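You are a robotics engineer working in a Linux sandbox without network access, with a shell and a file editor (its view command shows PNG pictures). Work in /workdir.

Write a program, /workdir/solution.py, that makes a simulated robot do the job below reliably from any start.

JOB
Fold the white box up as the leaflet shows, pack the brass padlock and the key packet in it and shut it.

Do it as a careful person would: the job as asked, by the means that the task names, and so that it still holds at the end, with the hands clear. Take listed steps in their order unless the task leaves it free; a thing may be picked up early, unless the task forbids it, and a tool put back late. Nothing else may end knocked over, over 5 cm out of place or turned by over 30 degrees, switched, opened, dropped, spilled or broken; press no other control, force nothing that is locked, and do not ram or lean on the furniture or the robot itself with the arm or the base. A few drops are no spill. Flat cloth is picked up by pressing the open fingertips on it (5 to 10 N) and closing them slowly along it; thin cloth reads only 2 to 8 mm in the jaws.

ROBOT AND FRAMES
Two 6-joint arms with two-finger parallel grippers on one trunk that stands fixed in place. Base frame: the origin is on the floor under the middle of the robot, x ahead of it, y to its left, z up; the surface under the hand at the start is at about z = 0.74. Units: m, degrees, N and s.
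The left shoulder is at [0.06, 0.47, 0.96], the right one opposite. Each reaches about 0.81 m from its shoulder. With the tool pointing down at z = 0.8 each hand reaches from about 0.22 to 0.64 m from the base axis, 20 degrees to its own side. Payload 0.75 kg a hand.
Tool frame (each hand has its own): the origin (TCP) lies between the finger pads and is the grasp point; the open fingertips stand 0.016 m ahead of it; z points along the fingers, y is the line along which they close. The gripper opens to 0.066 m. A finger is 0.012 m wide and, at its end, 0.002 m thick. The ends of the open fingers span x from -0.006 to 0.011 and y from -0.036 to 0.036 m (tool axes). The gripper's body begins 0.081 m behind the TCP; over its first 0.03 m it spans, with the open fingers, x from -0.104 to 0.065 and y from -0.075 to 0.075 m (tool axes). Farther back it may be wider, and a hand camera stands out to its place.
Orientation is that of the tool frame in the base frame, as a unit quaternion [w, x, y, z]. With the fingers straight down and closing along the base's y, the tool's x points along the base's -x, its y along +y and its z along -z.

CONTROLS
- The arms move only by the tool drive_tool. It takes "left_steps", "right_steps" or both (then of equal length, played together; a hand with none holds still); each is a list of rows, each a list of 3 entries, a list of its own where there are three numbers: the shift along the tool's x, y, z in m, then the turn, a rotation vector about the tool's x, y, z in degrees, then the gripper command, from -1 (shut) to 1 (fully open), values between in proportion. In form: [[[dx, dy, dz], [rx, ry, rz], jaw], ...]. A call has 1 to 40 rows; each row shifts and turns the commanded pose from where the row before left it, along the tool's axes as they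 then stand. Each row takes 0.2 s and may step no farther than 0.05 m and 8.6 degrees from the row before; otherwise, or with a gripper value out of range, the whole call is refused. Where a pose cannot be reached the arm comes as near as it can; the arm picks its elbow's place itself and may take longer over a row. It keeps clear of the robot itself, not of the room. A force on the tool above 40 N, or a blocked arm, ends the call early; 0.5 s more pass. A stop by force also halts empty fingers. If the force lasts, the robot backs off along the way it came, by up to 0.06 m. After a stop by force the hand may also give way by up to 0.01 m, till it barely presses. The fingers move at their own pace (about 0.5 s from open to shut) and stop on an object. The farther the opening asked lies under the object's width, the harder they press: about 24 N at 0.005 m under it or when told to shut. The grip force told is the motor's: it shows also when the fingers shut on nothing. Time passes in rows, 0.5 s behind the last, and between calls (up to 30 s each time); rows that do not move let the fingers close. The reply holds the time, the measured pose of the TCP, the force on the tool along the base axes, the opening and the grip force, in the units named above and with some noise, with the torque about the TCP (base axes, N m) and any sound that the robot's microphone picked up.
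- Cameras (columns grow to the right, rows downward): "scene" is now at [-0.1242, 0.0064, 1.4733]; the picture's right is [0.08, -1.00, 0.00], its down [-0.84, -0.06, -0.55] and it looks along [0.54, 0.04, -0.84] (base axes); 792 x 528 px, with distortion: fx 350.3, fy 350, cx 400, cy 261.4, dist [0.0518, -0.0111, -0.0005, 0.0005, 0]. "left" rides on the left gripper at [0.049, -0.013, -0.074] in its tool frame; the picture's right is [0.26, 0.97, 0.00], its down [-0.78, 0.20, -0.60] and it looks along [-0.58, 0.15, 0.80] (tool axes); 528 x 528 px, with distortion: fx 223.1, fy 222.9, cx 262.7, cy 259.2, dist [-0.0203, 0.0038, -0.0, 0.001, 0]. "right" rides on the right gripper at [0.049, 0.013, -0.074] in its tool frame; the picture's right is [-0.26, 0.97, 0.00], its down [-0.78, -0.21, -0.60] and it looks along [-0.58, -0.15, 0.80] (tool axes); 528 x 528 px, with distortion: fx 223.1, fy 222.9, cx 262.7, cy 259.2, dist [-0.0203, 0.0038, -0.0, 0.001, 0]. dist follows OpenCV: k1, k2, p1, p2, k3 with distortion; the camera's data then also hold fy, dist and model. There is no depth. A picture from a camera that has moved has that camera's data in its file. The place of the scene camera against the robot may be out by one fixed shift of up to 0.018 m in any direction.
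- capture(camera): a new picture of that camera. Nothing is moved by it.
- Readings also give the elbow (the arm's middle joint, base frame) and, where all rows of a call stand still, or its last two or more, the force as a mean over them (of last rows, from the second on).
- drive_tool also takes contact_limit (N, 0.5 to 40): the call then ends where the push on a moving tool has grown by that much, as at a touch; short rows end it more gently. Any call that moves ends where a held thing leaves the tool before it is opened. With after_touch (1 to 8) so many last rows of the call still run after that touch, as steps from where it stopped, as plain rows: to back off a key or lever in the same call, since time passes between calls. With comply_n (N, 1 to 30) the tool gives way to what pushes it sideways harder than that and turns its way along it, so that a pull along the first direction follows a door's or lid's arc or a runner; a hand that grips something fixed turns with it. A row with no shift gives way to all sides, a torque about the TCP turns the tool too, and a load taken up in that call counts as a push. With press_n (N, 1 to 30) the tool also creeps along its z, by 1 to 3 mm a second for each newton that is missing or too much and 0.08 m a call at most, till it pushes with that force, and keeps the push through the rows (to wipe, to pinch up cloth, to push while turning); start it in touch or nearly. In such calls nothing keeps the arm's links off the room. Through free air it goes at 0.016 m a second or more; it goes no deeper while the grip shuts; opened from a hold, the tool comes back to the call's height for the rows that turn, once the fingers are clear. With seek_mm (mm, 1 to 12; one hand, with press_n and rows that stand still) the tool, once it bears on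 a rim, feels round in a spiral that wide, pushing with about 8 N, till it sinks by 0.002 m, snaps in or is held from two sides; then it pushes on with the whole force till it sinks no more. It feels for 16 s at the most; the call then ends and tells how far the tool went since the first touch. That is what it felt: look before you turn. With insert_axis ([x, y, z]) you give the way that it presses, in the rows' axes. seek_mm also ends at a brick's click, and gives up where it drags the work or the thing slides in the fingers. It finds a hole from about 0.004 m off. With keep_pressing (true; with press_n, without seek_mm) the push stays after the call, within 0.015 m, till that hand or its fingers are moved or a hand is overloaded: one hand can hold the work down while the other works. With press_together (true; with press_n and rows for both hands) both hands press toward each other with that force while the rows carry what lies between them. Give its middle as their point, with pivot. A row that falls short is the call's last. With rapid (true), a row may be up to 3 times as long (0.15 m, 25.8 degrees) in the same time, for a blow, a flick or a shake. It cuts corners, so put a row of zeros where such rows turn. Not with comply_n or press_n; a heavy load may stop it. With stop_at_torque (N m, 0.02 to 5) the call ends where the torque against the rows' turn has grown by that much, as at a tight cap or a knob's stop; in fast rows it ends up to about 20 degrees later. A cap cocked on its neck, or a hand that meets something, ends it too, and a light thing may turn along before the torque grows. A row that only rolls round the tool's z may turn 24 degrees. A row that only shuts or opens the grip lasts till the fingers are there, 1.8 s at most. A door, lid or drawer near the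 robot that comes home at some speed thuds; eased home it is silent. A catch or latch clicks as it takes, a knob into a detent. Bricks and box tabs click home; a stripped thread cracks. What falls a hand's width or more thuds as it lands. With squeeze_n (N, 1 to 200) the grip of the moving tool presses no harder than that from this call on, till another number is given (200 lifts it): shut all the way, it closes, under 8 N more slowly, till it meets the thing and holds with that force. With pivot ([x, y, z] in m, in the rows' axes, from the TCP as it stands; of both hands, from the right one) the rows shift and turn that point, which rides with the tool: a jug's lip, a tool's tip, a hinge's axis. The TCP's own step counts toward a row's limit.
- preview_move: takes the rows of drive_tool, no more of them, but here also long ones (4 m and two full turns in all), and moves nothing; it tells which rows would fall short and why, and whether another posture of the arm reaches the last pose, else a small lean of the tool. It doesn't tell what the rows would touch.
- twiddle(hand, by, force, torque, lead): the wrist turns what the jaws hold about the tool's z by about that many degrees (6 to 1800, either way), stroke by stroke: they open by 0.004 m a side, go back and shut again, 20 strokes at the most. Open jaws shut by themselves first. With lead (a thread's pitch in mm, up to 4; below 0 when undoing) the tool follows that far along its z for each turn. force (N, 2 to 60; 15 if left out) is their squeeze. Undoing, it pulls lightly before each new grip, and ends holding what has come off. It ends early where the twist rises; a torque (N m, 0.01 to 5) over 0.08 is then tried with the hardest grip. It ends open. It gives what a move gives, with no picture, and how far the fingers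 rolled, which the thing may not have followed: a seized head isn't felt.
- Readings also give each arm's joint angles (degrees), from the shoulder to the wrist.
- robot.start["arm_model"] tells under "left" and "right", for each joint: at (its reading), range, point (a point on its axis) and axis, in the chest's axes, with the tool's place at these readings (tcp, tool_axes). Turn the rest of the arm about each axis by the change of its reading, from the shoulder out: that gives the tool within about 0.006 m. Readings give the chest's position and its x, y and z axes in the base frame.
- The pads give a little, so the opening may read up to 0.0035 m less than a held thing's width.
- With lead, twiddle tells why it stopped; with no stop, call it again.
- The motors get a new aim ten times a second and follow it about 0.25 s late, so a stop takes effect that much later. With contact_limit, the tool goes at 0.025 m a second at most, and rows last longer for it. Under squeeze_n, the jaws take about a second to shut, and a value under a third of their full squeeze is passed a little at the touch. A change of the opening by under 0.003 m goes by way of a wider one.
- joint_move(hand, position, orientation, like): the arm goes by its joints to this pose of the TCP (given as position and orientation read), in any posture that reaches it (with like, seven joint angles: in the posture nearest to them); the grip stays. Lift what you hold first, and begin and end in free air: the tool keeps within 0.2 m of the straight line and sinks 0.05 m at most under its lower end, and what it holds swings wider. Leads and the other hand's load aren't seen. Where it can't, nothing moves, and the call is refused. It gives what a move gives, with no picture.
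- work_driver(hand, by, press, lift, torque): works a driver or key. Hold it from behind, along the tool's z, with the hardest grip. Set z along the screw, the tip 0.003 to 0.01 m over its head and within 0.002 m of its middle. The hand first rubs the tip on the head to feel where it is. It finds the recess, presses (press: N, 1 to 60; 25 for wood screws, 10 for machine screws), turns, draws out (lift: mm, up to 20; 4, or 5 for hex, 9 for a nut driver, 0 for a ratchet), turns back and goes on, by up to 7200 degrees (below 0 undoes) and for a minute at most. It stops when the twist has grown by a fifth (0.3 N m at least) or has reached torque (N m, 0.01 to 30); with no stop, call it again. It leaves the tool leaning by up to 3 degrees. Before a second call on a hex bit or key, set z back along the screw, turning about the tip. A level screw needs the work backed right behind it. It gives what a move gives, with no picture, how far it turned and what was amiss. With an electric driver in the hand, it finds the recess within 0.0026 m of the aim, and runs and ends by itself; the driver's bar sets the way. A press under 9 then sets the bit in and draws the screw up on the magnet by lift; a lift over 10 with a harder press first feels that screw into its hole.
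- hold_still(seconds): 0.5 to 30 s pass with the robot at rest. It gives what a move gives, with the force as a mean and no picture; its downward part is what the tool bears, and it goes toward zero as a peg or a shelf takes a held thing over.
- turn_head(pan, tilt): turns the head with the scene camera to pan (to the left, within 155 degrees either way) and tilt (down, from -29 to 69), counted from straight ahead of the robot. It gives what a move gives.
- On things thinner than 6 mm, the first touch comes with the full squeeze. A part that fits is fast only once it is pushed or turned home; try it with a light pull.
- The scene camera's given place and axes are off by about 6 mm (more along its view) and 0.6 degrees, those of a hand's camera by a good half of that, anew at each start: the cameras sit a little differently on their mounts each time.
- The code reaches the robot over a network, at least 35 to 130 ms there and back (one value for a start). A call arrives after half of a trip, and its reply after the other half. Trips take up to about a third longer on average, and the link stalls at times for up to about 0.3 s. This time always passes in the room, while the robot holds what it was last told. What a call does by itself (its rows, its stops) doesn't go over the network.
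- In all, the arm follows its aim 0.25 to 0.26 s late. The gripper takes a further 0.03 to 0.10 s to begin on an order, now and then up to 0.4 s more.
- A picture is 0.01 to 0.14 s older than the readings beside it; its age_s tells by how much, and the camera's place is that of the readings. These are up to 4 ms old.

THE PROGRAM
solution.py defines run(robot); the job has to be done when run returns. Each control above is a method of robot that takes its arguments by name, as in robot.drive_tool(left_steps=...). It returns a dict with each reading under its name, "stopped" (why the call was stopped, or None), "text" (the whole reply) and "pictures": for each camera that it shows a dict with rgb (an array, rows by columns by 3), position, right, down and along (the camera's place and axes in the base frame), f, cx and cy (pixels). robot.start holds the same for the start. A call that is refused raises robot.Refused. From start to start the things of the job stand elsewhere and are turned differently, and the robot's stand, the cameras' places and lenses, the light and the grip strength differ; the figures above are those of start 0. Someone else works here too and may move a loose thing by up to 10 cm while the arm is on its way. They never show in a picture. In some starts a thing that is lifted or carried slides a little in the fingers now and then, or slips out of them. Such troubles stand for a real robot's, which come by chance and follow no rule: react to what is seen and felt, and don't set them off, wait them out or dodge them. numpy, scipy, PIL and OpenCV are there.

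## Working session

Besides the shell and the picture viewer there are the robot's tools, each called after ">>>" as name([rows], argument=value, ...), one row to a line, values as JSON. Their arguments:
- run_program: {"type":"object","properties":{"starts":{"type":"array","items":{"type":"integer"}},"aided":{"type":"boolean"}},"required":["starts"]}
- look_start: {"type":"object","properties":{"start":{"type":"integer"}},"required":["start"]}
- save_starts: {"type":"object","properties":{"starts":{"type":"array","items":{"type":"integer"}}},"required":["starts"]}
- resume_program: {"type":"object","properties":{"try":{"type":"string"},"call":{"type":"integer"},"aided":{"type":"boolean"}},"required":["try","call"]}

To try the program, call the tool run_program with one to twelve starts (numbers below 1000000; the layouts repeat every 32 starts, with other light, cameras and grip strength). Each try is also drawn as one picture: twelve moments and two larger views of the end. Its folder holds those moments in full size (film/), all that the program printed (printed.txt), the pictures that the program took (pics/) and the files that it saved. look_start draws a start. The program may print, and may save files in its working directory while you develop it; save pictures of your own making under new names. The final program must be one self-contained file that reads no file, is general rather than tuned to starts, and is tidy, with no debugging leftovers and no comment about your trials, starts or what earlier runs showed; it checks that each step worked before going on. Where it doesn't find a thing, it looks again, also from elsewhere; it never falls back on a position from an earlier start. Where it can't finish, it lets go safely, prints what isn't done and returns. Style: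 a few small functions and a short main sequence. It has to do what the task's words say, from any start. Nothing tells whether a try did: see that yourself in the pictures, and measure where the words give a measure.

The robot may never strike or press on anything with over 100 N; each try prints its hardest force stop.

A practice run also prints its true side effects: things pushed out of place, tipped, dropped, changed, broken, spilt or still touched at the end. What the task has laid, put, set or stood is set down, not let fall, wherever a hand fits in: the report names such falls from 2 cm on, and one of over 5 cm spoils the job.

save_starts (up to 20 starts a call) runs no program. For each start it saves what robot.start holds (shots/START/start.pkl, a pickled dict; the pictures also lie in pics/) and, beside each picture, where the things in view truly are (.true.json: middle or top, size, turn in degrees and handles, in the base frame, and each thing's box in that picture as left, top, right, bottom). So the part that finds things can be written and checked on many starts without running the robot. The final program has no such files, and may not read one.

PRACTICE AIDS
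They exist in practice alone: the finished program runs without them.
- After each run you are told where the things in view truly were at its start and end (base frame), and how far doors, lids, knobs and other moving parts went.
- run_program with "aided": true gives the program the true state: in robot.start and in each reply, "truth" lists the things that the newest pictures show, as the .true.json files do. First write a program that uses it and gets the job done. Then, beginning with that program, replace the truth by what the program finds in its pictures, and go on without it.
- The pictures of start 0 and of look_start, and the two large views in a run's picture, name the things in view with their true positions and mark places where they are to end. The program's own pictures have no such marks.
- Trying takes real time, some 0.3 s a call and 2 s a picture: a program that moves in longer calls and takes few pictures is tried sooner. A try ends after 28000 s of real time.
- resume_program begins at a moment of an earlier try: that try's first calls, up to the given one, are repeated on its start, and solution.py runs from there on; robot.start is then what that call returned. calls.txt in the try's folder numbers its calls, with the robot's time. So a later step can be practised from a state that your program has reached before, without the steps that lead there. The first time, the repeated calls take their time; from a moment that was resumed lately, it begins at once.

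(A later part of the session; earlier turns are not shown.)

```bash
cd /workdir && cat dev/core.py dev/box.py
```

```text
import contextlib
import copy
import itertools

import cv2
import numpy as np
from scipy.ndimage import gaussian_filter, map_coordinates, maximum_filter1d
from scipy.optimize import least_squares
from scipy.spatial.distance import cdist
from scipy.spatial.transform import Rotation

X, Y, Z = np.eye(3)
MM = 0.001
TABLE = 0.74
OPEN = 0.066


class Trouble(Exception):
    pass


class Slipped(Trouble):
    """A move ended because the jaws lost what they had between them."""


# ---------------------------------------------------------------- geometry

def unit(v):
    return np.asarray(v, float) / np.linalg.norm(v)


def spin(vector):
    """Rotation matrix of a rotation vector in degrees."""
    return cv2.Rodrigues(np.radians(np.asarray(vector, float)))[0]


def rot(axis, degrees):
    return spin(np.asarray(axis, float) * degrees)


def turn_between(A, B):
    return Rotation.from_matrix(A.T @ B).as_rotvec(degrees=True)


def frame(z, y):
    """Tool axes with the fingers along z, closing along y."""
    z = unit(z)
    y = unit(y - z * np.dot(y, z))
    return np.column_stack([np.cross(y, z), y, z])


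def sind(a):
    return np.sin(np.radians(a))


def cosd(a):
    return np.cos(np.radians(a))


def heading(a):
    return np.array([cosd(a), sind(a)])


def atand(y, x):
    return np.degrees(np.arctan2(y, x))


# ---------------------------------------------------------------- the arms

SHOULDER = {'left': np.array([0.06, 0.47, 0.96]), 'right': np.array([0.06, -0.47, 0.96])}
JOINT_SIGN = {'left': np.array([-1, 1, 1, -1, 1, -1]), 'right': np.ones(6)}
UPPER, BEND, FORE, HAND = 0.3059, 11.15, 0.3, 0.2
LOWEST, HIGHEST = np.array([-170, -100, 5, -140, 12, -170]), np.array([170, 70, 170, 140, 124, 170])
GAIN = np.array([1.3, 5.2, 4.2, 1.0, 1.4, 0.6])     # N m per degree of lag
FLIP = np.array([[0., 0, 1], [0, 1, 0], [-1, 0, 0]])


def links(name, q):
    """Joint axes, a point on each, and the tool's pose."""
    A = rot(Z, q[0])
    elbow = SHOULDER[name] + A @ rot(Y, q[1] + BEND) @ Z * UPPER
    F = A @ rot(Y, q[1] + q[2] - 90)
    G = F @ rot(X, q[3])
    R = G @ rot(Y, q[4]) @ rot(X, q[5]) @ FLIP
    wrist = elbow + F[:, 0] * FORE
    axes = np.array([Z, A[:, 1], A[:, 1], F[:, 0], G[:, 1], R[:, 2]])
    return axes, np.array([SHOULDER[name], SHOULDER[name], elbow, wrist, wrist, wrist]), wrist + R[:, 2] * HAND, R


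def fk(name, q):
    return links(name, q)[2:]


def ik(name, p, R):
    w = p - R[:, 2] * HAND - SHOULDER[name]
    d = np.linalg.norm(w)
    if not 0.1 < d < UPPER + FORE - 0.001:
        return None
    azimuth, rise = atand(w[1], w[0]), atand(w[2], np.hypot(w[0], w[1]))
    a = np.degrees(np.arccos((UPPER ** 2 + d * d - FORE ** 2) / (2 * UPPER * d)))
    b = np.degrees(np.arccos((FORE ** 2 + d * d - UPPER ** 2) / (2 * FORE * d)))
    M = (rot(Z, azimuth) @ rot(Y, b - rise)).T @ R @ FLIP.T
    return np.array([azimuth, 90 - rise - a - BEND, a + b + BEND, atand(M[1, 0], -M[2, 0]),
                     np.degrees(np.arccos(np.clip(M[0, 0], -1, 1))), atand(M[0, 1], M[0, 2])])


def jaw_command(gap):
    return float(np.clip(gap / (OPEN / 2) - 1, -1, 1))


def fingertip(R, gap, finger):
    """The lowest corner of a fingertip (finger -1 or 1; 0 is midway), in tool axes."""
    return np.array([3.85 * MM - 5 * MM * np.clip(R[2, 0] / 0.08, -1, 1), finger * gap / 2, 16.3 * MM])


class Pose:
    """Where a fingertip is, how the tool stands, the jaw's gap, how much farther it is told to shut, and the push."""

    def __init__(self, tip, R, gap=0.0, finger=0, bite=0.0, push=(0, 0, 0)):
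        self.tip, self.R, self.gap, self.finger = np.array(tip, float), R, gap, finger
        self.bite, self.push = bite, np.array(push, float)

    def but(self, **changes):
        return Pose(**{**vars(self), **changes})

    def shifted(self, by, **changes):
        return self.but(tip=self.tip + by, **changes)

    def tcp(self):
        return self.tip - self.R @ fingertip(self.R, self.gap, self.finger)

    def about(self, finger):
        """The same pose, told by another finger."""
        return self.but(tip=self.tcp() + self.R @ fingertip(self.R, self.gap, finger), finger=finger)

    def toward(self, other, t):
        mix = {k: getattr(self, k) * (1 - t) + getattr(other, k) * t for k in ('tip', 'gap', 'bite', 'push')}
        return self.but(R=self.R @ spin(turn_between(self.R, other.R) * t), **mix)


# Balls (x, y, z, radius in tool axes) that cover the hand behind its fingers.
BALLS = np.array([[0, 55, -98, 22], [0, -55, -98, 22], [0, 0, -105, 36], [-78, 0, -98, 28], [44, 0, -88, 25],
                  [0, 0, -150, 40], [0, 0, -200, 40], [0, 0, -45, 26]]) * MM


def balls(*poses):
    return np.vstack([np.c_[pose.tcp() + BALLS[:, :3] @ pose.R.T, BALLS[:, 3]] for pose in poses])


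def strain(arm, poses, rims=None, others=None):
    """How near these poses come to the arm's limits, the table, the robot's plate, given points and the other hand's poses.

    Under 1 is within bounds."""
    joints = [ik(arm.name, pose.tcp(), pose.R) for pose in poses]
    if any(q is None for q in joints):
        return 9
    q, hand = np.array(joints), balls(*poses)
    centres, radii = hand[:, :3], hand[:, 3]
    aimed = centres + np.repeat([pose.push for pose in poses], len(BALLS), 0) * 1.5 * MM
    reach = max(np.linalg.norm(pose.tcp() - pose.R[:, 2] * HAND - SHOULDER[arm.name]) for pose in poses)
    parts = [(reach - 0.47) / 0.11, 1 - np.minimum(q - LOWEST, HIGHEST - q).min() / 25, np.ptp(q, axis=0).max() / 200,
             1 - ((centres[:, 2] - radii).min() - TABLE - 0.005) / 0.03,
             1 - (np.maximum(aimed[:, 0] - 0.175, aimed[:, 2] - 0.845) - radii).min() / 0.04]
    parts += [1 - np.abs(q - failed).max(1).min() / 60 for failed in arm.unreached]
    body = hand[np.arange(len(hand)) % len(BALLS) < len(BALLS) - 1]
    for points in (arm.leaflet, rims):
        if points is not None:
            parts.append(1 - (cdist(body[:, :3], points) - body[:, 3:]).min() / 0.04)
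    if others:
        other = balls(*others)
        parts.append(1 - ((cdist(centres, other[:, :3]) - radii[:, None] - other[:, 3]).min() - 0.01) / 0.05)
    strain.parts = np.round(parts, 2)  #dbg
    return max(parts)


class Arm:
    def __init__(self, robot, name):
        self.robot, self.name, self.outward = robot, name, Y * np.sign(SHOULDER[name][1])
        self.errors = np.zeros(15)      # joint offsets, tool turn, tool shift and base shift that the readings lack
        self.clicks, self.leaflet, self.unreached = 0, None, []
        self.read(robot.start)
        (p, R), picture = self.read_pose, robot.start['pictures'][name]
        self.mount = R.T @ (picture['position'] - p), R.T @ np.column_stack([picture[k] for k in ('right', 'down', 'along')])
        self.pose = Pose(Z, np.eye(3), min(self.opening, OPEN))
        self.take_measured()

    def true(self, q, errors=None):
        e = self.errors if errors is None else errors
        p, R = fk(self.name, q + e[:6])
        R = R @ spin(e[6:9])
        return p + (R @ e[9:12] + e[12:]) * MM, R

    def camera(self, q, errors=None):
        p, R = self.true(q, errors)
        return p + R @ self.mount[0], R @ self.mount[1]

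    def joints(self, pose):
        e = self.errors
        q = ik(self.name, pose.tcp() - (pose.R @ e[9:12] + e[12:]) * MM, pose.R @ spin(e[6:9]).T)
        if q is None:
            raise Trouble(f'a pose is out of the {self.name} arm\'s reach')
        return q - e[:6]

    def read(self, reply):
        name = self.name
        self.read_pose = np.array(reply[name + '_position']), Rotation.from_quat(np.roll(reply[name + '_orientation'], -1)).as_matrix()
        q = np.delete(reply[name + '_joint angles'], 2) * JOINT_SIGN[name]
        finer = ik(name, *self.read_pose)
        self.read_q = finer if finer is not None and np.abs(finer - q).max() < 1 else q
        self.opening, self.grip = reply[name + '_opening'], reply[name + '_finger_force']
        self.force = np.array(reply[name + '_contact_force'])
        self.clicks += reply.get('text', '').count('click')

    def measured(self):
        p, R = self.true(self.read_q)
        return self.pose.but(tip=p + R @ fingertip(R, self.opening, self.pose.finger), R=R, gap=self.opening)

    def take_measured(self):
        """Go on from where the arm has stopped."""
        self.aim, self.q, self.sense, self.load, self.adrift = self.read_pose, self.read_q, np.zeros(6), np.zeros(3), True
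        self.pose = self.measured().but(push=(0, 0, 0), gap=self.pose.gap)

    def row(self, q, pose):
        """A row that brings the joints to q, allowing for their sag, their friction and the push."""
        self.sense = np.clip(self.sense + 8 * (q - self.q), -1, 1)
        axes, points, p, R = links(self.name, q)
        tip = p + R @ fingertip(R, pose.gap, pose.finger)
        lever = np.linalg.norm(((points[3] + tip) / 2 - points[0])[:2]) - 0.345
        sag = np.array([0, -0.87 - 2.9 * lever, -0.3, 0, 0, 0])
        play = np.array([0.1, 0.67 + lever, 0.35, 0.2, 0.35, 0.3])
        aim = fk(self.name, q + sag + play * self.sense + np.cross(axes, tip - points) @ (pose.push + self.load) / GAIN)
        row = [(self.aim[1].T @ (aim[0] - self.aim[0])).tolist(), turn_between(self.aim[1], aim[1]).tolist(), jaw_command(pose.gap - pose.bite)]
        self.aim, self.q, self.pose = aim, q, pose
        return row

    def line(self, poses, step=0.02, turn=5):
        """Rows that take the fingertip straight from pose to pose."""
        rows = []
        for goal in poses:
            start = self.pose.about(goal.finger)
            n = max(np.linalg.norm(goal.tip - start.tip) / step, np.linalg.norm(turn_between(start.R, goal.R)) / turn,
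                    np.linalg.norm(goal.push - start.push) / 6, abs(goal.gap - start.gap) * abs(goal.finger) / 0.012, 1)
            n = int(np.ceil(n - 0.01))
            for pose in (start.toward(goal, (i + 1) / n) for i in range(n)):
                rows.append(self.row(self.joints(pose), pose))
        return rows

    def swing(self, goal):
        """Rows that go by the joints, through free air."""
        q0, q1 = self.q, self.joints(goal)
        for n in itertools.count(1):
            way = [q0 + (q1 - q0) * i / n for i in range(n + 1)]
            tools = [fk(self.name, q) for q in way]
            if all(np.linalg.norm(a[0] - b[0]) < 0.09 and np.linalg.norm(turn_between(a[1], b[1])) < 16
                   for a, b in zip(tools, tools[1:])):
                return [self.row(q, goal) for q in way[1:]]

    def home(self, goal):
        """A joint move, which also fixes where the commanded pose is."""
        q = self.joints(goal)
        p, R = fk(self.name, q)
        try:
            self.read(self.robot.joint_move(hand=self.name, position=p.tolist(), orientation=np.roll(Rotation.from_matrix(R).as_quat(), 1).tolist(),
                                            like=np.insert(q * JOINT_SIGN[self.name], 2, 0).tolist()))
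        except self.robot.Refused as why:
            raise Trouble(f'a joint move was refused: {why}')
        self.take_measured()
        self.aim, self.adrift = (p, R), False

    def stiffen(self, share=0.7, most=14):
        """Push harder by a share of the force that keeps the fingertip from its place."""
        axes, points, p, R = links(self.name, self.q)
        levers = np.cross(axes, self.pose.tip - points)
        self.load = self.load + share * np.linalg.solve(levers.T @ (levers / np.degrees(GAIN)[:, None]), self.pose.tip - self.measured().tip)
        self.load *= most / max(most, np.linalg.norm(self.load))

    def plain(self, steps, gap):
        """Rows of plain shifts, which need no knowledge of where the commanded pose is."""
        return [[(self.aim[1].T @ step).tolist(), [0, 0, 0], jaw_command(gap)] for step in steps]

    def back_off(self):
        """Rows that let go and take the hand up and away, from wherever it has stopped."""
        p = self.read_pose[0]
        steps = [Z * 0.02] * int(np.clip((TABLE + 0.17 - p[2]) / 0.02, 0, 8)) + [self.outward * 0.025] * (3 if p @ self.outward < 0.15 else 0)
        return self.plain([Z * 0, Z * 0] + steps, max(self.pose.gap, self.opening + 0.02 * (self.grip > 2)))

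    def go(self, *poses, step=0.02, turn=5, **options):
        return drive({self: self.line(poses, step, turn)}, **options)


def drive(plans, **options):
    """Play the rows of one or both arms."""
    n = max(map(len, plans.values()))
    plans = {arm: rows + [[[0, 0, 0], [0, 0, 0], rows[-1][2]]] * (n - len(rows)) for arm, rows in plans.items()}
    first = next(iter(plans))
    for i in range(0, n, 40):
        steps = {arm.name + '_steps': rows[i:i + 40] for arm, rows in plans.items()}
        rapid = any(np.linalg.norm(r[0]) > 0.049 or np.linalg.norm(r[1]) > 8.5 for rows in steps.values() for r in rows)
        try:
            reply = first.robot.drive_tool(**steps, **options, **({'rapid': True} if rapid else {}))
        except first.robot.Refused as why:
            reply = {**first.robot.hold_still(seconds=0.5), 'stopped': why}
        for arm in plans:
            arm.read(reply)
        if reply['stopped'] or 'out of reach' in reply['text']:
            for arm in (first, first.other):
                arm.unreached += [arm.q] * (f'{arm.name} hand out of reach' in reply['text'])
                arm.read(reply)
                arm.take_measured()
            why = str(reply['stopped'] or 'out of reach')
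            raise (Slipped if 'left the tool' in why else Trouble)('the arms were stopped: ' + why)


# ---------------------------------------------------------------- the box

CARD = 3 * MM


def mirrored(half):
    return half + [(-x, y) for x, y in reversed(half)]


# Each panel of the flat blank, in mm: the panel it hangs on, the way out across its crease, how far out that is, and its outline.
PANELS = {
    'floor': (None, (0, 0), 0, mirrored([(86.5, -71.6), (86.5, 71.6)])),
    'front': ('floor', (0, -1), 71.6, mirrored([(87, -124.7), (87, -71.6)])),
    'top': ('front', (0, -1), 124.7, mirrored([(85, -131.5), (85, -124.7)])),
    'inner': ('top', (0, -1), 131.5, mirrored([(30, -182.6), (31, -185.7), (64, -185.7), (65, -182.6), (82.5, -182.6), (84.6, -131.5)])),
    'back': ('floor', (0, 1), 71.6, mirrored([(86.5, 71.6), (86.5, 124.4)])),
    'lid': ('back', (0, 1), 124.4, mirrored([(82, 124.4), (82, 257.5)])),
    'flap': ('lid', (0, 1), 257.5, mirrored([(77.5, 257.5), (65.5, 301.6)])),
}
for s in (1, -1):
    PANELS['side', s] = 'floor', (s, 0), 86.5, [(86.5 * s, -68.3), (139.5 * s, -68.3), (139.5 * s, 68.3), (86.5 * s, 68.3)]
    PANELS['wing', s] = 'lid', (s, 0), 82, [(x * s, y) for x, y in (
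        (82, 131), (90, 132.5), (99, 138), (108, 148), (117, 161.5), (126.6, 180), (126.6, 232.7), (82, 250.4))]
    for e in (1, -1):
        PANELS['ear', s, e] = ('side', s), (0, e), 68.3, [(x * s, y * e) for x, y in (
            (89.5, 68.3), (137.6, 68.3), (137.6, 107.5), (128, 127.8), (89.5, 127.8))]


def draw_blank():
    """A map of the flat blank that tells the panel at each mm, and points along the panels' edges."""
    flat, rows = np.full((640, 640), 255, np.uint8), []
    for i, (*_, outline) in enumerate(PANELS.values()):
        corners = np.array(outline)
        cv2.fillPoly(flat, [np.int32((corners + 320) * 16)], i, shift=4)
        for a, b in zip(corners, np.roll(corners, -1, 0)):
            length = np.linalg.norm(b - a)
            out = (b - a)[::-1] * (1, -1) / length * np.sign(cv2.contourArea(np.float32(corners), True))
            rows += [(i, *(a + (b - a) * (k + 0.5) / (length // 5)), 0, *out, 0) for k in range(int(length // 5))]
    rows = np.array(rows)
    beside = np.int32(rows[:, 1:3] + 1.6 * rows[:, 4:6] + 320.5)
    return flat, np.int32(rows[:, 0]), rows[:, 1:4] * MM, rows[:, 4:], flat[beside[:, 1], beside[:, 0]] < 255


FLAT, EDGE_PANEL, EDGE_POINT, EDGE_OUT, EDGE_CREASE = draw_blank()


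class Box:
    """Where the blank lies and how far each crease is bent. Its x runs across it and its y toward the lid."""

    def __init__(self, centre, yaw, bends=None):
        self.centre, self.yaw, self.bends = np.array([centre[0], centre[1], TABLE]), yaw, {**dict.fromkeys(PANELS, 0), **(bends or {})}
        self.R = rot(Z, yaw)
        self.x, self.y = self.R[:, 0], self.R[:, 1]

    def __call__(self, x, y, z=0):
        """The place so many mm from the middle of the floor's underside."""
        return self.centre + self.R @ [x, y, z] * MM

    def moved(self, by):
        """The box shifted by mm along the base's x and y, and turned by degrees."""
        return Box(self.centre[:2] + np.array(by[:2]) * MM, self.yaw + by[2], self.bends)

    def bent(self, bends):
        return Box(self.centre, self.yaw, {**self.bends, **bends})

    def distance(self, other):
        """How far the corners of the two floors lie apart, at the most."""
        return max(np.linalg.norm(self(*corner) - other(*corner)) for corner in PANELS['floor'][3])

    def standing(self):
        return [side for side in (1, -1) if self.bends['side', side] > 72]

    def lid_slope(self):
        """How high the lid's end stands, seen from the back wall's foot."""
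        return self.bends['back'] + 0.7 * self.bends['lid']

    def placed(self):
        """For each panel, the turn and shift that take the middle of its card from the flat blank to the base frame."""
        frames = {None: (self.R, self(0, 0, 1.5))}
        for name, (parent, out, far, _) in PANELS.items():
            R, t = frames[parent]
            bend, crease = rot((out[1], -out[0], 0), self.bends[name]), np.array([*out, 0]) * far * MM
            frames[name] = R @ bend, t + R @ (crease - bend @ crease)
        return [frames[name] for name in PANELS]

    def panels(self):
        return [np.c_[outline, np.zeros(len(outline))] * MM @ R.T + t for (R, t), (*_, outline) in zip(self.placed(), PANELS.values())]

    def outlines(self, faces=0):
        """Points along the panels' edges, on their inner (1) or outer (-1) faces, and the ways out of and along the edges."""
        R, t = (np.array(part)[EDGE_PANEL] for part in zip(*self.placed()))
        points, outs, alongs = (np.einsum('nij,nj->ni', R, flat) for flat in (EDGE_POINT + np.outer(faces, Z) * CARD / 2, EDGE_OUT, np.cross(Z, EDGE_OUT)))
        return points + t, outs, alongs

    def rims(self):
        return self.outlines()[0][::3]

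    def edges(self, eye):
        """Which face of each edge point an eye sees, and whether the point shows there against the table or as a cut edge."""
        R, t = (np.array(part) for part in zip(*self.placed()))
        eyes = np.einsum('pi,pij->pj', eye - t, R)
        faces = np.sign(eyes[EDGE_PANEL, 2])
        points, outs, _ = self.outlines(faces)

        def met(points):
            """For each panel and point, how far along the line of sight the panel lies, as a share of the way to the point."""
            rays = (points - eye) @ R
            share = -eyes[:, 2:] / (rays[..., 2] + 1e-12)
            cells = np.int32(np.clip((eyes[:, None, :2] + share[..., None] * rays[..., :2]) / MM + 320.5, 0, 639))
            return np.where((FLAT[cells[..., 1], cells[..., 0]] == np.arange(len(R))[:, None]) & (share > 0), share, np.inf).min(0)
        sight = (eye - points) / np.linalg.norm(eye - points, axis=1)[:, None]
        facing, broad = (outs * sight).sum(1), np.abs((R[EDGE_PANEL, :, 2] * sight).sum(1))
        beyond = met(points + outs * 3 * MM / np.maximum(broad, 0.3)[:, None])
        fluted = (np.abs(EDGE_OUT[:, 0]) > 0.6) & ~EDGE_CREASE & (facing > 0.3) & (beyond > 1.01)
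        return faces, (met(points) > 0.995) & (broad > 0.08) & (np.isinf(beyond) | fluted)
```

```bash
cd /workdir && cat dev/bench.py dev/dbg.py dev/j1.py dev/all.py
```

```text
# ---------------------------------------------------------------- finding out where the hands truly are

ERRORS = np.array([1.5, 0.5, 0.5, 3, 3, 2, 0.4, 0.4, 0.4, 0.5, 0.5, 0.5, 20, 20, 1.5])     # how large an arm's errors may be


def survey(arm, box, room, count=10):
    """Poses, as unlike as may be, from which the hand's camera looks at the flat blank."""
    def roomy(q):
        return q[4] > 28 and abs(q[5]) < 145
    poses = []
    for y, far, lean, toward, jaws in itertools.product((-160, -50, 60, 170), (0.24, 0.32, 0.4), (15, 30, 45), range(0, 360, 45), range(0, 360, 30)):
        R = leaning(lean, toward, jaws)
        pose = Pose(box(0, y) - R @ (arm.mount[1][:, 2] * far + arm.mount[0] - Z * 0.016), R, OPEN)
        if 0.08 < pose.tip[2] - TABLE < 0.2 and 0.3 < pose.tip[0] < room.far - 0.12 and strain(arm, [pose]) < 0.8 and roomy(arm.joints(pose)):
            poses.append(pose)
    if len(poses) < count:
        raise Trouble(f'the {arm.name} hand cannot come near the blank')
    joints = np.array([arm.joints(pose) for pose in poses]) * (2, 2, 2, 1, 1, 0.5)
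    chosen = [int(np.argmax([pose.tip[2] - pose.R[2, 2] for pose in poses]))]
    while len(chosen) < count:
        chosen.append(int(cdist(joints, joints[chosen]).min(1).argmax()))
    order = chosen[:1]
    while len(order) < count:
        order.append(min(set(chosen) - set(order), key=lambda i: np.linalg.norm(joints[i] - joints[order[-1]])))
    return [poses[i] for i in order]


def find_mount(arm, views):
    """Where the camera sits on the hand, from the fingers that all its pictures show."""
    mean = views[0].moved(*arm.mount)
    mean.shade, mean.hidden = np.mean([view.shade for view in views], 0), 0 * mean.hidden
    fingers = Fingers(OPEN)
    shift = fit(lambda x: (fingers, [mean.nudged(np.r_[x, 0, 0, 0])]), (5, 5, 5), (22, 16, 12, 8, 5, 3, 3))
    return arm.mount[0] + shift * MM, arm.mount[1]


def locate(view, box, starts):
    """The view moved to where it truly was taken from, or None."""
    for start in starts:
        x = fit(lambda x: (box, [view.nudged(x + start)]), (15, 15, 10, 4, 4, 4), (30, 20, 14, 9, 6, 4, 2, 2))
        support = view.nudged(x + start).support(box)[1]
        if len(support) > 60 and support.mean() > 0.75:
            return view.nudged(x + start)


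def calibrate(arm, box, shots):
    """Fit the arm's errors to pictures of the flat blank, each with the joints' readings. Tells how many fitted."""
    def misses(errors):
        cameras = [(arm.camera(q, errors), view) for q, view in located]
        return np.concatenate([np.r_[(p - view.place) / MM, 3 * turn_between(A, view.axes)] for (p, A), view in cameras] + [errors / ERRORS])
    arm.mount = find_mount(arm, [view for _, view in shots])
    starts = [np.r_[0, 0, 0, a, b, 0] for a, b in itertools.product((0, -6, 6), repeat=2)]
    for _ in range(2):
        located = []
        for q, view in shots:
            view = locate(view.moved(*arm.camera(q)), box, starts)
            if view:
                located.append((q, view))
                arm.errors = least_squares(misses, arm.errors, loss='soft_l1').x
    NOTE.append((len(located), np.linalg.norm(misses(arm.errors)[:-15].reshape(-1, 6), axis=1).round(1)))  #dbg
    return np.sum(np.linalg.norm(misses(arm.errors)[:-15].reshape(-1, 6), axis=1) < 4)


def parked(arm):
    return Pose([0.3, 0.48 * arm.outward[1], 0.98], frame(-Z, rot(Z, -15 * arm.outward[1]) @ Y), OPEN)


class Bench:
    """The robot, and what it has seen of the table and the box."""

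    def __init__(self, robot):
        self.robot, self.arms = robot, (Arm(robot, 'left'), Arm(robot, 'right'))
        self.arms[0].other, self.arms[1].other = self.arms[::-1]

    def picture(self, camera):
        return View(self.robot.capture(camera=camera)['pictures'][camera])

    def overview(self):
        return self.picture('scene').moved(*self.head)

    def close_view(self, arm):
        return self.picture(arm.name).moved(*arm.camera(arm.read_q))

    def take_in(self, view):
        """Note the room round the flat blank, and which hand is at the blank's front and which at its lid."""
        self.room = Room(view, self.box)
        self.front_arm, self.lid_arm = self.arms if self.box.y[1] < 0 else self.arms[::-1]
        edge = self.room.left if self.front_arm.name == 'left' else -self.room.right
        self.aside = min(max(0.28, (self.box.rims() @ self.front_arm.outward).max() + 0.06), edge - 0.03)
        for arm in self.arms:
            arm.leaflet = self.room.leaflet

    def find_flat(self):
        for pan, tilt in ((0, 55), (-20, 50), (20, 50), (0, 42)):
            self.robot.turn_head(pan=pan, tilt=tilt)
            view = self.picture('scene')
            support, self.box = find_blank(view)
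            if support > 0.75:
                return view
        raise Trouble('the flat blank is not to be seen')

    def take_survey(self, arm):
        shots = []
        for pose in survey(arm, self.box, self.room):
            if self.attempt(travel, (arm, pose), clear=0.13):
                shots.append((arm.read_q, self.picture(arm.name)))
        travel((arm, parked(arm)), clear=0.13)
        return shots

    def get_ready(self):
        """Find the blank, and learn from it how far the arms' readings and the cameras are out."""
        for arm in self.arms:
            arm.home(parked(arm))
        for _ in range(3):
            self.take_in(self.find_flat())
            shots = [self.take_survey(arm) for arm in self.arms]
            view = self.picture('scene')
            if find_blank(view)[1].distance(self.box) < 0.003 and all(calibrate(arm, self.box, own) >= 6 for arm, own in zip(self.arms, shots)):
                break
        else:
            raise Trouble('the hands could not be located by their cameras')
        shift = np.mean([arm.errors[12:14] for arm in self.arms], 0)
        for arm in self.arms:
            arm.errors[12:14] -= shift
            arm.pose = arm.measured().but(gap=OPEN)
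        self.box, view = self.box.moved([*-shift, 0]), view.nudged(np.r_[-shift, 0, 0, 0, 0])
        view = view.nudged(fit(lambda x: (self.box, [view.nudged(x)]), (15, 15, 15, 0.7, 0.7, 0.7), (6, 4, 3, 2, 2)))
        self.head = view.place, view.axes
        self.take_in(view)

    def attempt(self, move, *args, **options):
        """Whether a move went through. Where it did not, the hands are taken clear."""
        try:
            move(*args, **options)
            return True
        except Trouble as why:
            log('  TROUBLE', move.__name__, str(why)[:90], where(), moved())  #dbg
            regain(self.arms)
            return False

    def park(self):
        """Take both hands out of the work and out of the picture."""
        if any(np.linalg.norm(arm.pose.tip - parked(arm).tip) > 0.01 for arm in self.arms):
            self.attempt(travel, *((arm, parked(arm)) for arm in self.arms))

    def viewing(self, arm, box):
        """A pose from which the hand's camera looks at the box, or at its lid while that is being worked on."""
        at = box(0, 120 * (box.bends['front'] > 80 and box.lid_slope() < 15))
        off = 0.3 if arm is self.lid_arm and box.lid_slope() >= 15 else 0.1
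        place = np.clip(at[0] + 0.02, 0.33, min(0.44, self.room.far - 0.12)) * X + max(at @ arm.outward + off, -0.02) * arm.outward
        return Pose(place + Z * (TABLE + 0.16), leaning(30, 90 * arm.outward[1], 90 - 90 * arm.outward[1]), OPEN)

    def look(self, *guesses, loose=()):
        """See where the box is and how it is bent, going by the best of the guesses. The loose bends may be quite other than guessed."""
        guesses = guesses or [self.box]
        first = guesses[0]
        for farther in (0, 0.05, 0.15):
            self.attempt(travel, *((arm, self.viewing(arm, first).shifted(arm.outward * farther)) for arm in self.arms))
            self.views = [self.overview()] + [self.close_view(arm) for arm in self.arms]
            found = [follow(guess, self.views, loose) for guess in guesses]
            support, box = max(found, key=lambda each: each[0])
            if support < 0.72 or box.distance(first) > 0.02:
                _, place, yaw = self.views[0].search(card(box.bends), first.centre, 0.16, first.yaw + np.arange(-45, 46, 3))
                found += [follow(Box(place, yaw, guess.bends), self.views, loose) for guess in guesses]
                support, box = max(found, key=lambda each: each[0])
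            looked(self, support, box)  #dbg
            if support > 0.6:
                self.box = box
                return
            loose = list(PANELS)[1:]
        raise Trouble('the box cannot be made out')

    def look_over(self):
        """See from afar where the flat blank is."""
        self.box = find_blank(self.overview())[1]

    def bring(self, low, high, left):
        """Get the box between these distances ahead and so far to the left and, once a side stands, square to the robot."""
        for _ in range(7):
            box = self.box
            yaw = 180 * round(box.yaw / 180) if box.standing() else box.yaw
            goal = Box((np.clip(box.centre[0], low + 0.008, high - 0.008), left), yaw, box.bends)
            if low <= box.centre[0] <= high and abs(box.yaw - yaw) < 4 and abs(box.centre[1] - goal.centre[1]) < (0.015 if box.standing() else 0.03):
                return
            if box.standing():
                self.look(goal if self.attempt(slide, self.arms, box, goal) else box)
            else:
                self.attempt(drag, self.arms[int(box(0, 50)[1] < 0)], box, goal)
                self.look(box.moved([*(goal.centre - box.centre)[:2] / MM * 0.7, 0]))
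        raise Trouble('the box would not slide to its place')

    def holds(self, thing):
        """Whether the last look showed this thing in the box, where the walls may hide part of it."""
        scores = [view.search(thing, self.box.centre, 0.055, self.box.yaw + np.arange(0, 360, 15))[0] for view in self.views]
        log('  holds', thing.__name__, np.round(np.float64(scores), 2).tolist())  #dbg
        return max(scores) > 0.37

    def find(self, thing):
        """The place and the turn of a thing on the table."""
        room = self.room
        self.park()
        for spot in (None, *itertools.product((0.33, 0.45), (0.3, 0.1, -0.1, -0.3))):
            if spot:
                arm = self.arms[spot[1] < 0]
                self.attempt(travel, (arm, parked(arm).but(tip=[*spot, 0.96])), (arm.other, parked(arm.other)), clear=0.2)
            view = self.close_view(arm) if spot else self.overview()
            _, place, yaw = view.search(thing, (room.near + 0.22, (room.left + room.right) / 2),
                                        np.array([0.26, (room.left - room.right) / 2 + 0.03]), range(0, 360, 10))
            score, place, yaw = view.search(thing, place, 0.03, yaw + np.r_[-12:13:4])
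            found(thing, score, place, yaw)  #dbg
            if score > FOUND:
                return place, yaw
        raise Trouble(f'the {thing.__name__} is not to be seen')


import pickle, time
np.set_printoptions(suppress=True, linewidth=200, precision=1)
SHORT = {'white box ' + k: v for k, v in {'right side': 'R', 'left side': 'L', 'right front ear': 'rf', 'left front ear': 'lf', 'right back ear': 'rb', 'left back ear': 'lb', 'front wall': 'F', 'wall top': 'T', 'inner wall': 'I', 'back wall': 'B', 'lid': 'lid', 'right lid wing': 'rw', 'left lid wing': 'lw', 'lid flap': 'flap'}.items()}
KEYS = dict(R=('side', 1), L=('side', -1), rf=('ear', 1, -1), lf=('ear', -1, -1), rb=('ear', 1, 1), lb=('ear', -1, 1), F='front', T='top', I='inner', B='back', lid='lid', flap='flap', rw=('wing', 1), lw=('wing', -1))
TR, NOTE, PLAN, DATA, BRIEF, SEEN, PICS, VERBOSE = {}, [], [], [], [], {}, [], [True]
class Spy:
    def __init__(s, robot): s.robot = robot; s.start = robot.start; s.Refused = robot.Refused; s.note(robot.start); s.n = 0
    def note(s, r):
        for t in r.get('truth', []): TR[SHORT.get(t['name'], t['name'])] = t
        TR['t'] = r.get('t', TR.get('t'))
    def __getattr__(s, k):
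        def call(**kw):
            r = getattr(s.robot, k)(**kw); s.note(r); s.last = r; s.n += 1; TR['n'] = s.n
            ex = [l for l in r['text'].split('\n') if l and not l.startswith(('t:', 'left_', 'right_', 'chest', 'head pan', 'left joints', 'right joints', 'stops so far'))]
            if ex and k not in ('capture', 'turn_head'): log('  !', r['t'], ' | '.join(ex)[:110])
            return r
        return call
def angles(keys=None): return ' '.join(('%s=%.1f' if keys == ['F', 'T', 'I'] else '%s=%.0f') % (k, TR[k]['now']) for k in (keys or SHORT.values()) if k in TR and (keys or abs(TR[k]['now']) > 1))
def where():
    if 'white box' not in TR: return 't%.0f' % TR['t']
    b = TR['white box']; return 't%.0f box %.0f %.0f %.0f %s' % (TR['t'], b['centre'][0] * 1000, b['centre'][1] * 1000, b['yaw'] % 360, 'tilt%s' % b['tilt'] if b['tilt'] else '')
def state(a):
    m = a.measured(); return '%s e%s r%s F%s g%.1f/%.0f' % (a.name[0], ((m.tip - a.pose.tip) * 1000).round().astype(int), (a.pose.R @ turn_between(a.pose.R, m.R)).round().astype(int), a.force.round().astype(int), a.opening * 1000, a.grip)
def show(t, arm, key=None):
    if not VERBOSE[0]: return
    w = where(); log(' ', t, w if w.split()[2:] != SEEN.get('w') else '', angles(key) if key else moved(), state(arm)); SEEN['w'] = w.split()[2:]
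def true_box():
    return Box(TR['white box']['centre'], TR['white box']['yaw'], {v: TR[k]['now'] for k, v in KEYS.items() if k in TR})
def moved():
    key = [k for k in SHORT.values() if k in TR and abs(TR[k]['now'] - SEEN.get(k, 0)) > 1.5]; SEEN.update({k: TR[k]['now'] for k in key})
    return angles(key) if key else '-'
def keep(bench, tag, pics=()):
    st = dict(arms=[(a.errors, a.mount) for a in bench.arms], room=vars(bench.room), box=(bench.box.centre, bench.box.yaw, bench.box.bends), rest={k: v for k, v in vars(bench).items() if k in ('head', 'aside')}, off=SEEN.get('off'))
    DATA.append(dict(tag=tag, n=TR['n'], state=pickle.loads(pickle.dumps(st)), truth=dict(TR), q=[a.read_q for a in bench.arms]))
def restore(robot):
    import base64, zlib
    S = pickle.loads(zlib.decompress(base64.b64decode(STATES)))
    pic = robot.capture(camera='scene')['pictures']['scene']
    st = S[min(S, key=lambda k: abs(k[0] - robot.start['t']) + 1e4 * abs(k[1] - pic['f'] - 7 * pic['cx']))]
    robot.start.setdefault('pictures', {})
    for n in ('left', 'right'): robot.start['pictures'].setdefault(n, pic)
    bench = Bench(robot); vars(bench).update(st['rest']); bench.box = Box(*st['box']); bench.room = Room.__new__(Room); vars(bench.room).update(st['room']); bench.front_arm, bench.lid_arm = bench.arms if bench.box.y[1] < 0 else bench.arms[::-1]; SEEN['off'] = st['off']
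    for a, (e, m) in zip(bench.arms, st['arms']):
        a.errors, a.mount, a.leaflet = e, m, bench.room.leaflet; a.take_measured(); a.home(a.pose.shifted(Z * 0.005))
    bench.look()
    return bench
def ready(robot):
    bench = Bench(robot); bench.get_ready()
    if 'white box' in TR: tb = true_box(); SEEN['off'] = bench.box.centre - tb.centre
    log('ready', [(n, r.max()) for n, r in NOTE], where(), SEEN.get('off', Z * 0)[:2] * 1000, 'room %.0f %.0f %.0f' % (bench.room.near * 1000, bench.room.far * 1000, bench.room.left * 1000)); keep(bench, 'ready')
    return bench
LINES = []
def log(*a):
    if BRIEF: LINES.append('  ' + ' '.join(BRIEF)); BRIEF.clear()
    LINES.append(' '.join(map(str, a)))
def looked(bench, support, box):
    o = 'look#%d %.2f %s' % (TR['n'], support, where())
    if 'white box' in TR:
        tb = true_box(); d = (box.centre - tb.centre - SEEN['off'])[:2] * 1000
        o += ' d%s %.1f ' % (d.round().astype(int), (box.yaw - tb.yaw + 180) % 360 - 180)
        o += ' '.join('%s=%.0f(%+.0f)' % (k, tb.bends[v], box.bends[v] - tb.bends[v]) for k, v in KEYS.items() if k in TR and (abs(box.bends[v] - tb.bends[v]) > 5 or abs(tb.bends[v] - SEEN.get('L' + k, 0)) > 2))
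        SEEN.update({'L' + k: tb.bends[v] for k, v in KEYS.items()}); moved()
    else:
        o += ' %s %.0f ' % ((box.centre[:2] * 1000).round(), box.yaw % 360) + ' '.join('%s=%.0f' % (k, box.bends[v]) for k, v in KEYS.items() if abs(box.bends[v] - bench.box.bends[v]) > 3)
    log(o, ' '.join(p for p in PLAN if float(p[1:5]) > 0.85)); PLAN.clear()
    old, bench.box = bench.box, box; keep(bench, 'look'); bench.box = old
def found(thing, score, place, yaw):
    n, off, dy = {'padlock': ('brass padlock', 0, -16), 'packet': ('key packet', 90, 0)}[thing.__name__]; o = '  found %s %.2f %s %.0f' % (thing.__name__, score, (place[:2] * 1000).round().astype(int), yaw % 360)
    if n in TR: t = TR[n]; c = t['centre'] + rot(Z, t['yaw']) @ Y * dy * MM + SEEN['off']; o += ' d%s %.0f' % (((place - c)[:2] * 1000).round().astype(int), (yaw - t['yaw'] - off + 90) % 180 - 90)
    log(o)
def run(robot):
    import traceback
    try: main(Spy(robot)); log('END', where(), angles())
    except Trouble as e: log('FAILED', e, where(), angles(), ' '.join(PLAN))
    except Exception: log(traceback.format_exc()); log('CRASH', where())
    finally:
        pickle.dump(DATA, open('data.pkl', 'wb')); open('log.txt', 'w').write('\n'.join(LINES) + '\n'); print(LINES[-1][:200])
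def main(robot):
    bench = restore(robot)
    log('truth', where(), angles())
    if TR['B']['now'] > 20:
        shut(bench); return
    names = ['front', 'top', 'inner']
    bench.look(*(bench.box.bent(dict(zip(names, bends))) for bends in ((90, 88, 92), (45, 40, 55), (0, 12, 6))), loose=names[:1])
    bench.look(loose=names)
    bench.attempt(roll_front, bench.front_arm, bench.box)
    bench.look(*(bench.box.bent(dict(zip(names, bends))) for bends in ((90, 88, 92), (45, 40, 55), (0, 12, 6))), loose=names[:1])
def run(robot, run0=run):
    run0(robot); print('\n'.join(l[:170] for l in LINES[:-1]))
def main(robot):
    job(restore(robot) if robot.start['t'] > 1 else ready(robot))
```

```bash
cd /workdir && ls tmp | head -50; ls runs | tail -20; diff keep/dev086/ops.py dev/ops.py | head -150
```

```text
a.png
b.png
c1.py
cal.pkl
cal.py
cal2.py
cal3.py
calib_keep.py
col.py
data.pkl
e.py
ed12a.py
ed12b.py
ed12c.py
feas.py
fing.py
fit.py
geo.py
items.pkl
k1.py
k2.py
k3.py
kp.py
kp2.py
kp3.py
lay.py
leaf.py
log.pkl
m.py
m1.py
m2.py
m3.py
m4.py
n1.py
n2.py
ov0.png
ov1.png
r1.py
r2.py
rooms.pkl
sol_old.py
stiff.py
t.py
t1.py
t2.py
t3.py
tiles.pkl
top.py
top2.py
top3.py
084_start51
084_start60
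084_start67
084_start74
084_start95
085_start128
085_start129
085_start132
085_start135
086_start129
086_start66
086_start72
086_start73
087_start129
088_start72
089_start129
090_start72
091_start129
092_start129
093_start129
36c36
<     """After a stop: set down what is held, take both hands out of the work and fix where they are told to be."""
---
>     """After a stop: set down what is held, take the hands out of the work, the one that pins it last, and fix where they are told to be."""
41,44c41,45
<     for _ in range(3):
<         with contextlib.suppress(Trouble):
<             drive({arm: arm.back_off() for arm in arms}, squeeze_n=200)
<             break
---
>     for arm in sorted(arms, key=lambda arm: -arm.opening):
>         for _ in range(3):
>             with contextlib.suppress(Trouble):
>                 drive({arm: arm.back_off()}, squeeze_n=200)
>                 break
289,290c290,294
< def seat_tabs(arm, box):
<     """The jaws, which squeeze the inner wall against the ears, slide its tabs down into the slots.
---
> def on_wall(box):
>     """Poses in which the shut fingertips lie across the front wall's top, at its near end."""
>     near = -np.sign(box.x[0])
>     return [Pose(box(72 * near, -60, 57), rot(box.x, -back) @ rot(box.y, lean * near) @ frame(-Z, box.x * flip))
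>             for lean in (30, 35, 40) for back in (5, 15, 25) for flip in (1, -1)]
292,293c296,304
<     The fingertips, turned across the wall, then press its top level."""
<     tight = arm.pose.but(push=(0, 0, 0))
---
> 
> def seat_tabs(arm, box):
>     """The jaws, which squeeze the inner wall against the ears, slide it down while the other hand presses its top: the tabs go home."""
>     tight, other = arm.pose.but(push=(0, 0, 0)), arm.other
>     box = box.moved([*box.y[:2] * ((arm.measured().tip - box(0, -68)) @ box.y) / MM, 0])
>     top = easiest(other, on_wall(box), lambda pose: [pose.but(push=-24 * Z)], others=[tight], upright=0.1)
>     travel((other, top.shifted(Z * 0.015)))
>     other.go(top, top.but(push=-3 * Z), step=0.006)
>     pushes = np.repeat([8, 15, 20, 24], 4)
295,296c306,308
<         arm.go(*[tight.shifted(-Z * 0.003, push=-push * Z) for push in (10, 16, 20, 24) for _ in range(4)])
<     show('slid', arm, ['F', 'T', 'I'])  #dbg
---
>         drive({arm: arm.line([tight.shifted(-Z * 0.003, push=-push * Z) for push in pushes]),
>                other: other.line([top.but(push=-push * Z) for push in pushes])})
>     show('slid', arm, ['F', 'T', 'I']); show('', other, ['F', 'T', 'I'])  #dbg
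298,302c310,313
<     top = easiest(arm, (Pose(box(0, -66, 58), frame(-Z, box.x * flip)) for flip in (1, -1)), lambda pose: [pose, free], others=[arm.other.pose])
<     arm.go(*[tight.shifted(-Z * 0.003, push=-3 * Z)] * 3, free, free, free.shifted(Z * 0.06), top.shifted(Z * 0.015), top.shifted(Z * 0.012), turn=8)
<     show('free', arm, ['F', 'T', 'I'])  #dbg
<     arm.go(*[top.but(push=-push * Z) for push in (0, 8, 15, 20, 24) for _ in range(3)], top, top.shifted(Z * 0.02))
<     show('pressed', arm, ['F', 'T', 'I'])  #dbg
---
>     drive({arm: arm.line([tight] * 2 + [free] * 8), other: other.line([top.but(push=-22 * Z)] * 10)})
>     show('pressed', other, ['F', 'T', 'I'])  #dbg
>     drive({arm: arm.line([free.shifted(Z * 0.06 + X * 0.025)]), other: other.line([top.but(push=-5 * Z)])})
>     other.go(top, top.shifted(Z * 0.03 - X * 0.01))
308c319
<     at = easiest(arm, acrosses([box(0, -71.6, 1.5)], -box.y, (-10, 0, 10)), lambda at: rolling(at, bend))
---
>     at = easiest(arm, acrosses([box(0, -71.6, 1.5)], -box.y, (-10, 0, 10)), lambda at: rolling(at, bend) + tucking(at), others=on_wall(box)[-1:])
351,354c362,364
<     """One finger brings the lid over; the other then backs the back wall while the hand rolls the lid down."""
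<     def on_lid(back, lid, far, gap):
<         return at.inner(52.8 * heading(back) + far * heading(back + lid), -42, 190 / far * heading(back + lid + 90), gap)
<     back, lid = box.bends['back'], box.bends['lid']
---
>     """One finger brings the lid over; the other then backs the back wall while the hand rolls the lid down.
> 
>     A lid that has been over before stands upright on a leaning back wall, and the open jaws come at both from behind."""
356c366,367
<         poses, back, lid = lifting(at, box.lid_slope() - 8), 90, 2
---
>         poses = lifting(at, box.lid_slope() - 8) + [at.inner((0, 52.8) + far * heading(a), -42, 190 / far * heading(a + 90), gap)
>                                                     for a, far, gap in ((110, 75, 20), (127, 60, 55), (138, 55, 66), (146, 54, 66))]
358,360c369
<         poses = [on_lid(back, lid - off, 90, 0).but(push=(0, 0, 0)) for off in (25, 0)]
<     poses += [on_lid(np.interp(t, (0, 0.65), (back, 90)), lid + (56 - lid) * t, far, gap)
<               for t, far, gap in ((0.33, 75, 20), (0.65, 60, 55), (0.85, 55, 66), (1, 54, 66))]
---
>         poses = [at((u, z), -46, (-push, 0), 64) for u, z, push in ((115, 32, 0), (80, 32, 1), (40, 34, 3), (15, 37, 4), (2, 39, 4))]
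365c374,376
<     """The shut fingers hold the front wall down, and then come in over it against the flap."""
---
>     """The shut fingers hold the front wall down, come in over it against the flap, and follow that down.
> 
>     The flap's edge has to stay near their tips; higher up it would catch."""
367c378
<         at.inner((u, 61), -26, (-push, 0)) for u, push in ((45, 0), (12, 3), (0, 4), (-11, 4))]
---
>         at.inner((u, z), -26, (-push, 0)) for u, z, push in ((45, 76, 0), (12, 76, 3), (0, 76, 4), (-11, 74, 4), (-12, 62, 4))]
382c393
<     drive({arm: arm.line([backed.but(push=backed.push - 2 * box.y)]), front: front.line(push[2:], 0.005)})
---
>     drive({arm: arm.line([backed.but(push=backed.push - 2 * box.y)]), front: front.line(push[2:-1], 0.005)})
384c395
<     arm.go(lower, tucked, tucked, turn=2)
---
>     drive({arm: arm.line([lower, tucked, tucked], turn=2), front: front.line(push[-1:], 0.004)})
390c401,403
<     front.go(push[1].but(push=(0, 0, 0)), clear, step=0.008)
---
>     if arm.measured().tip[2] - tucked.tip[2] > 0.007:
>         raise Trouble('the flap would not go in')
>     front.go(push[-1].shifted(-box.y * 0.024, push=(0, 0, 0)), clear, step=0.008)
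```

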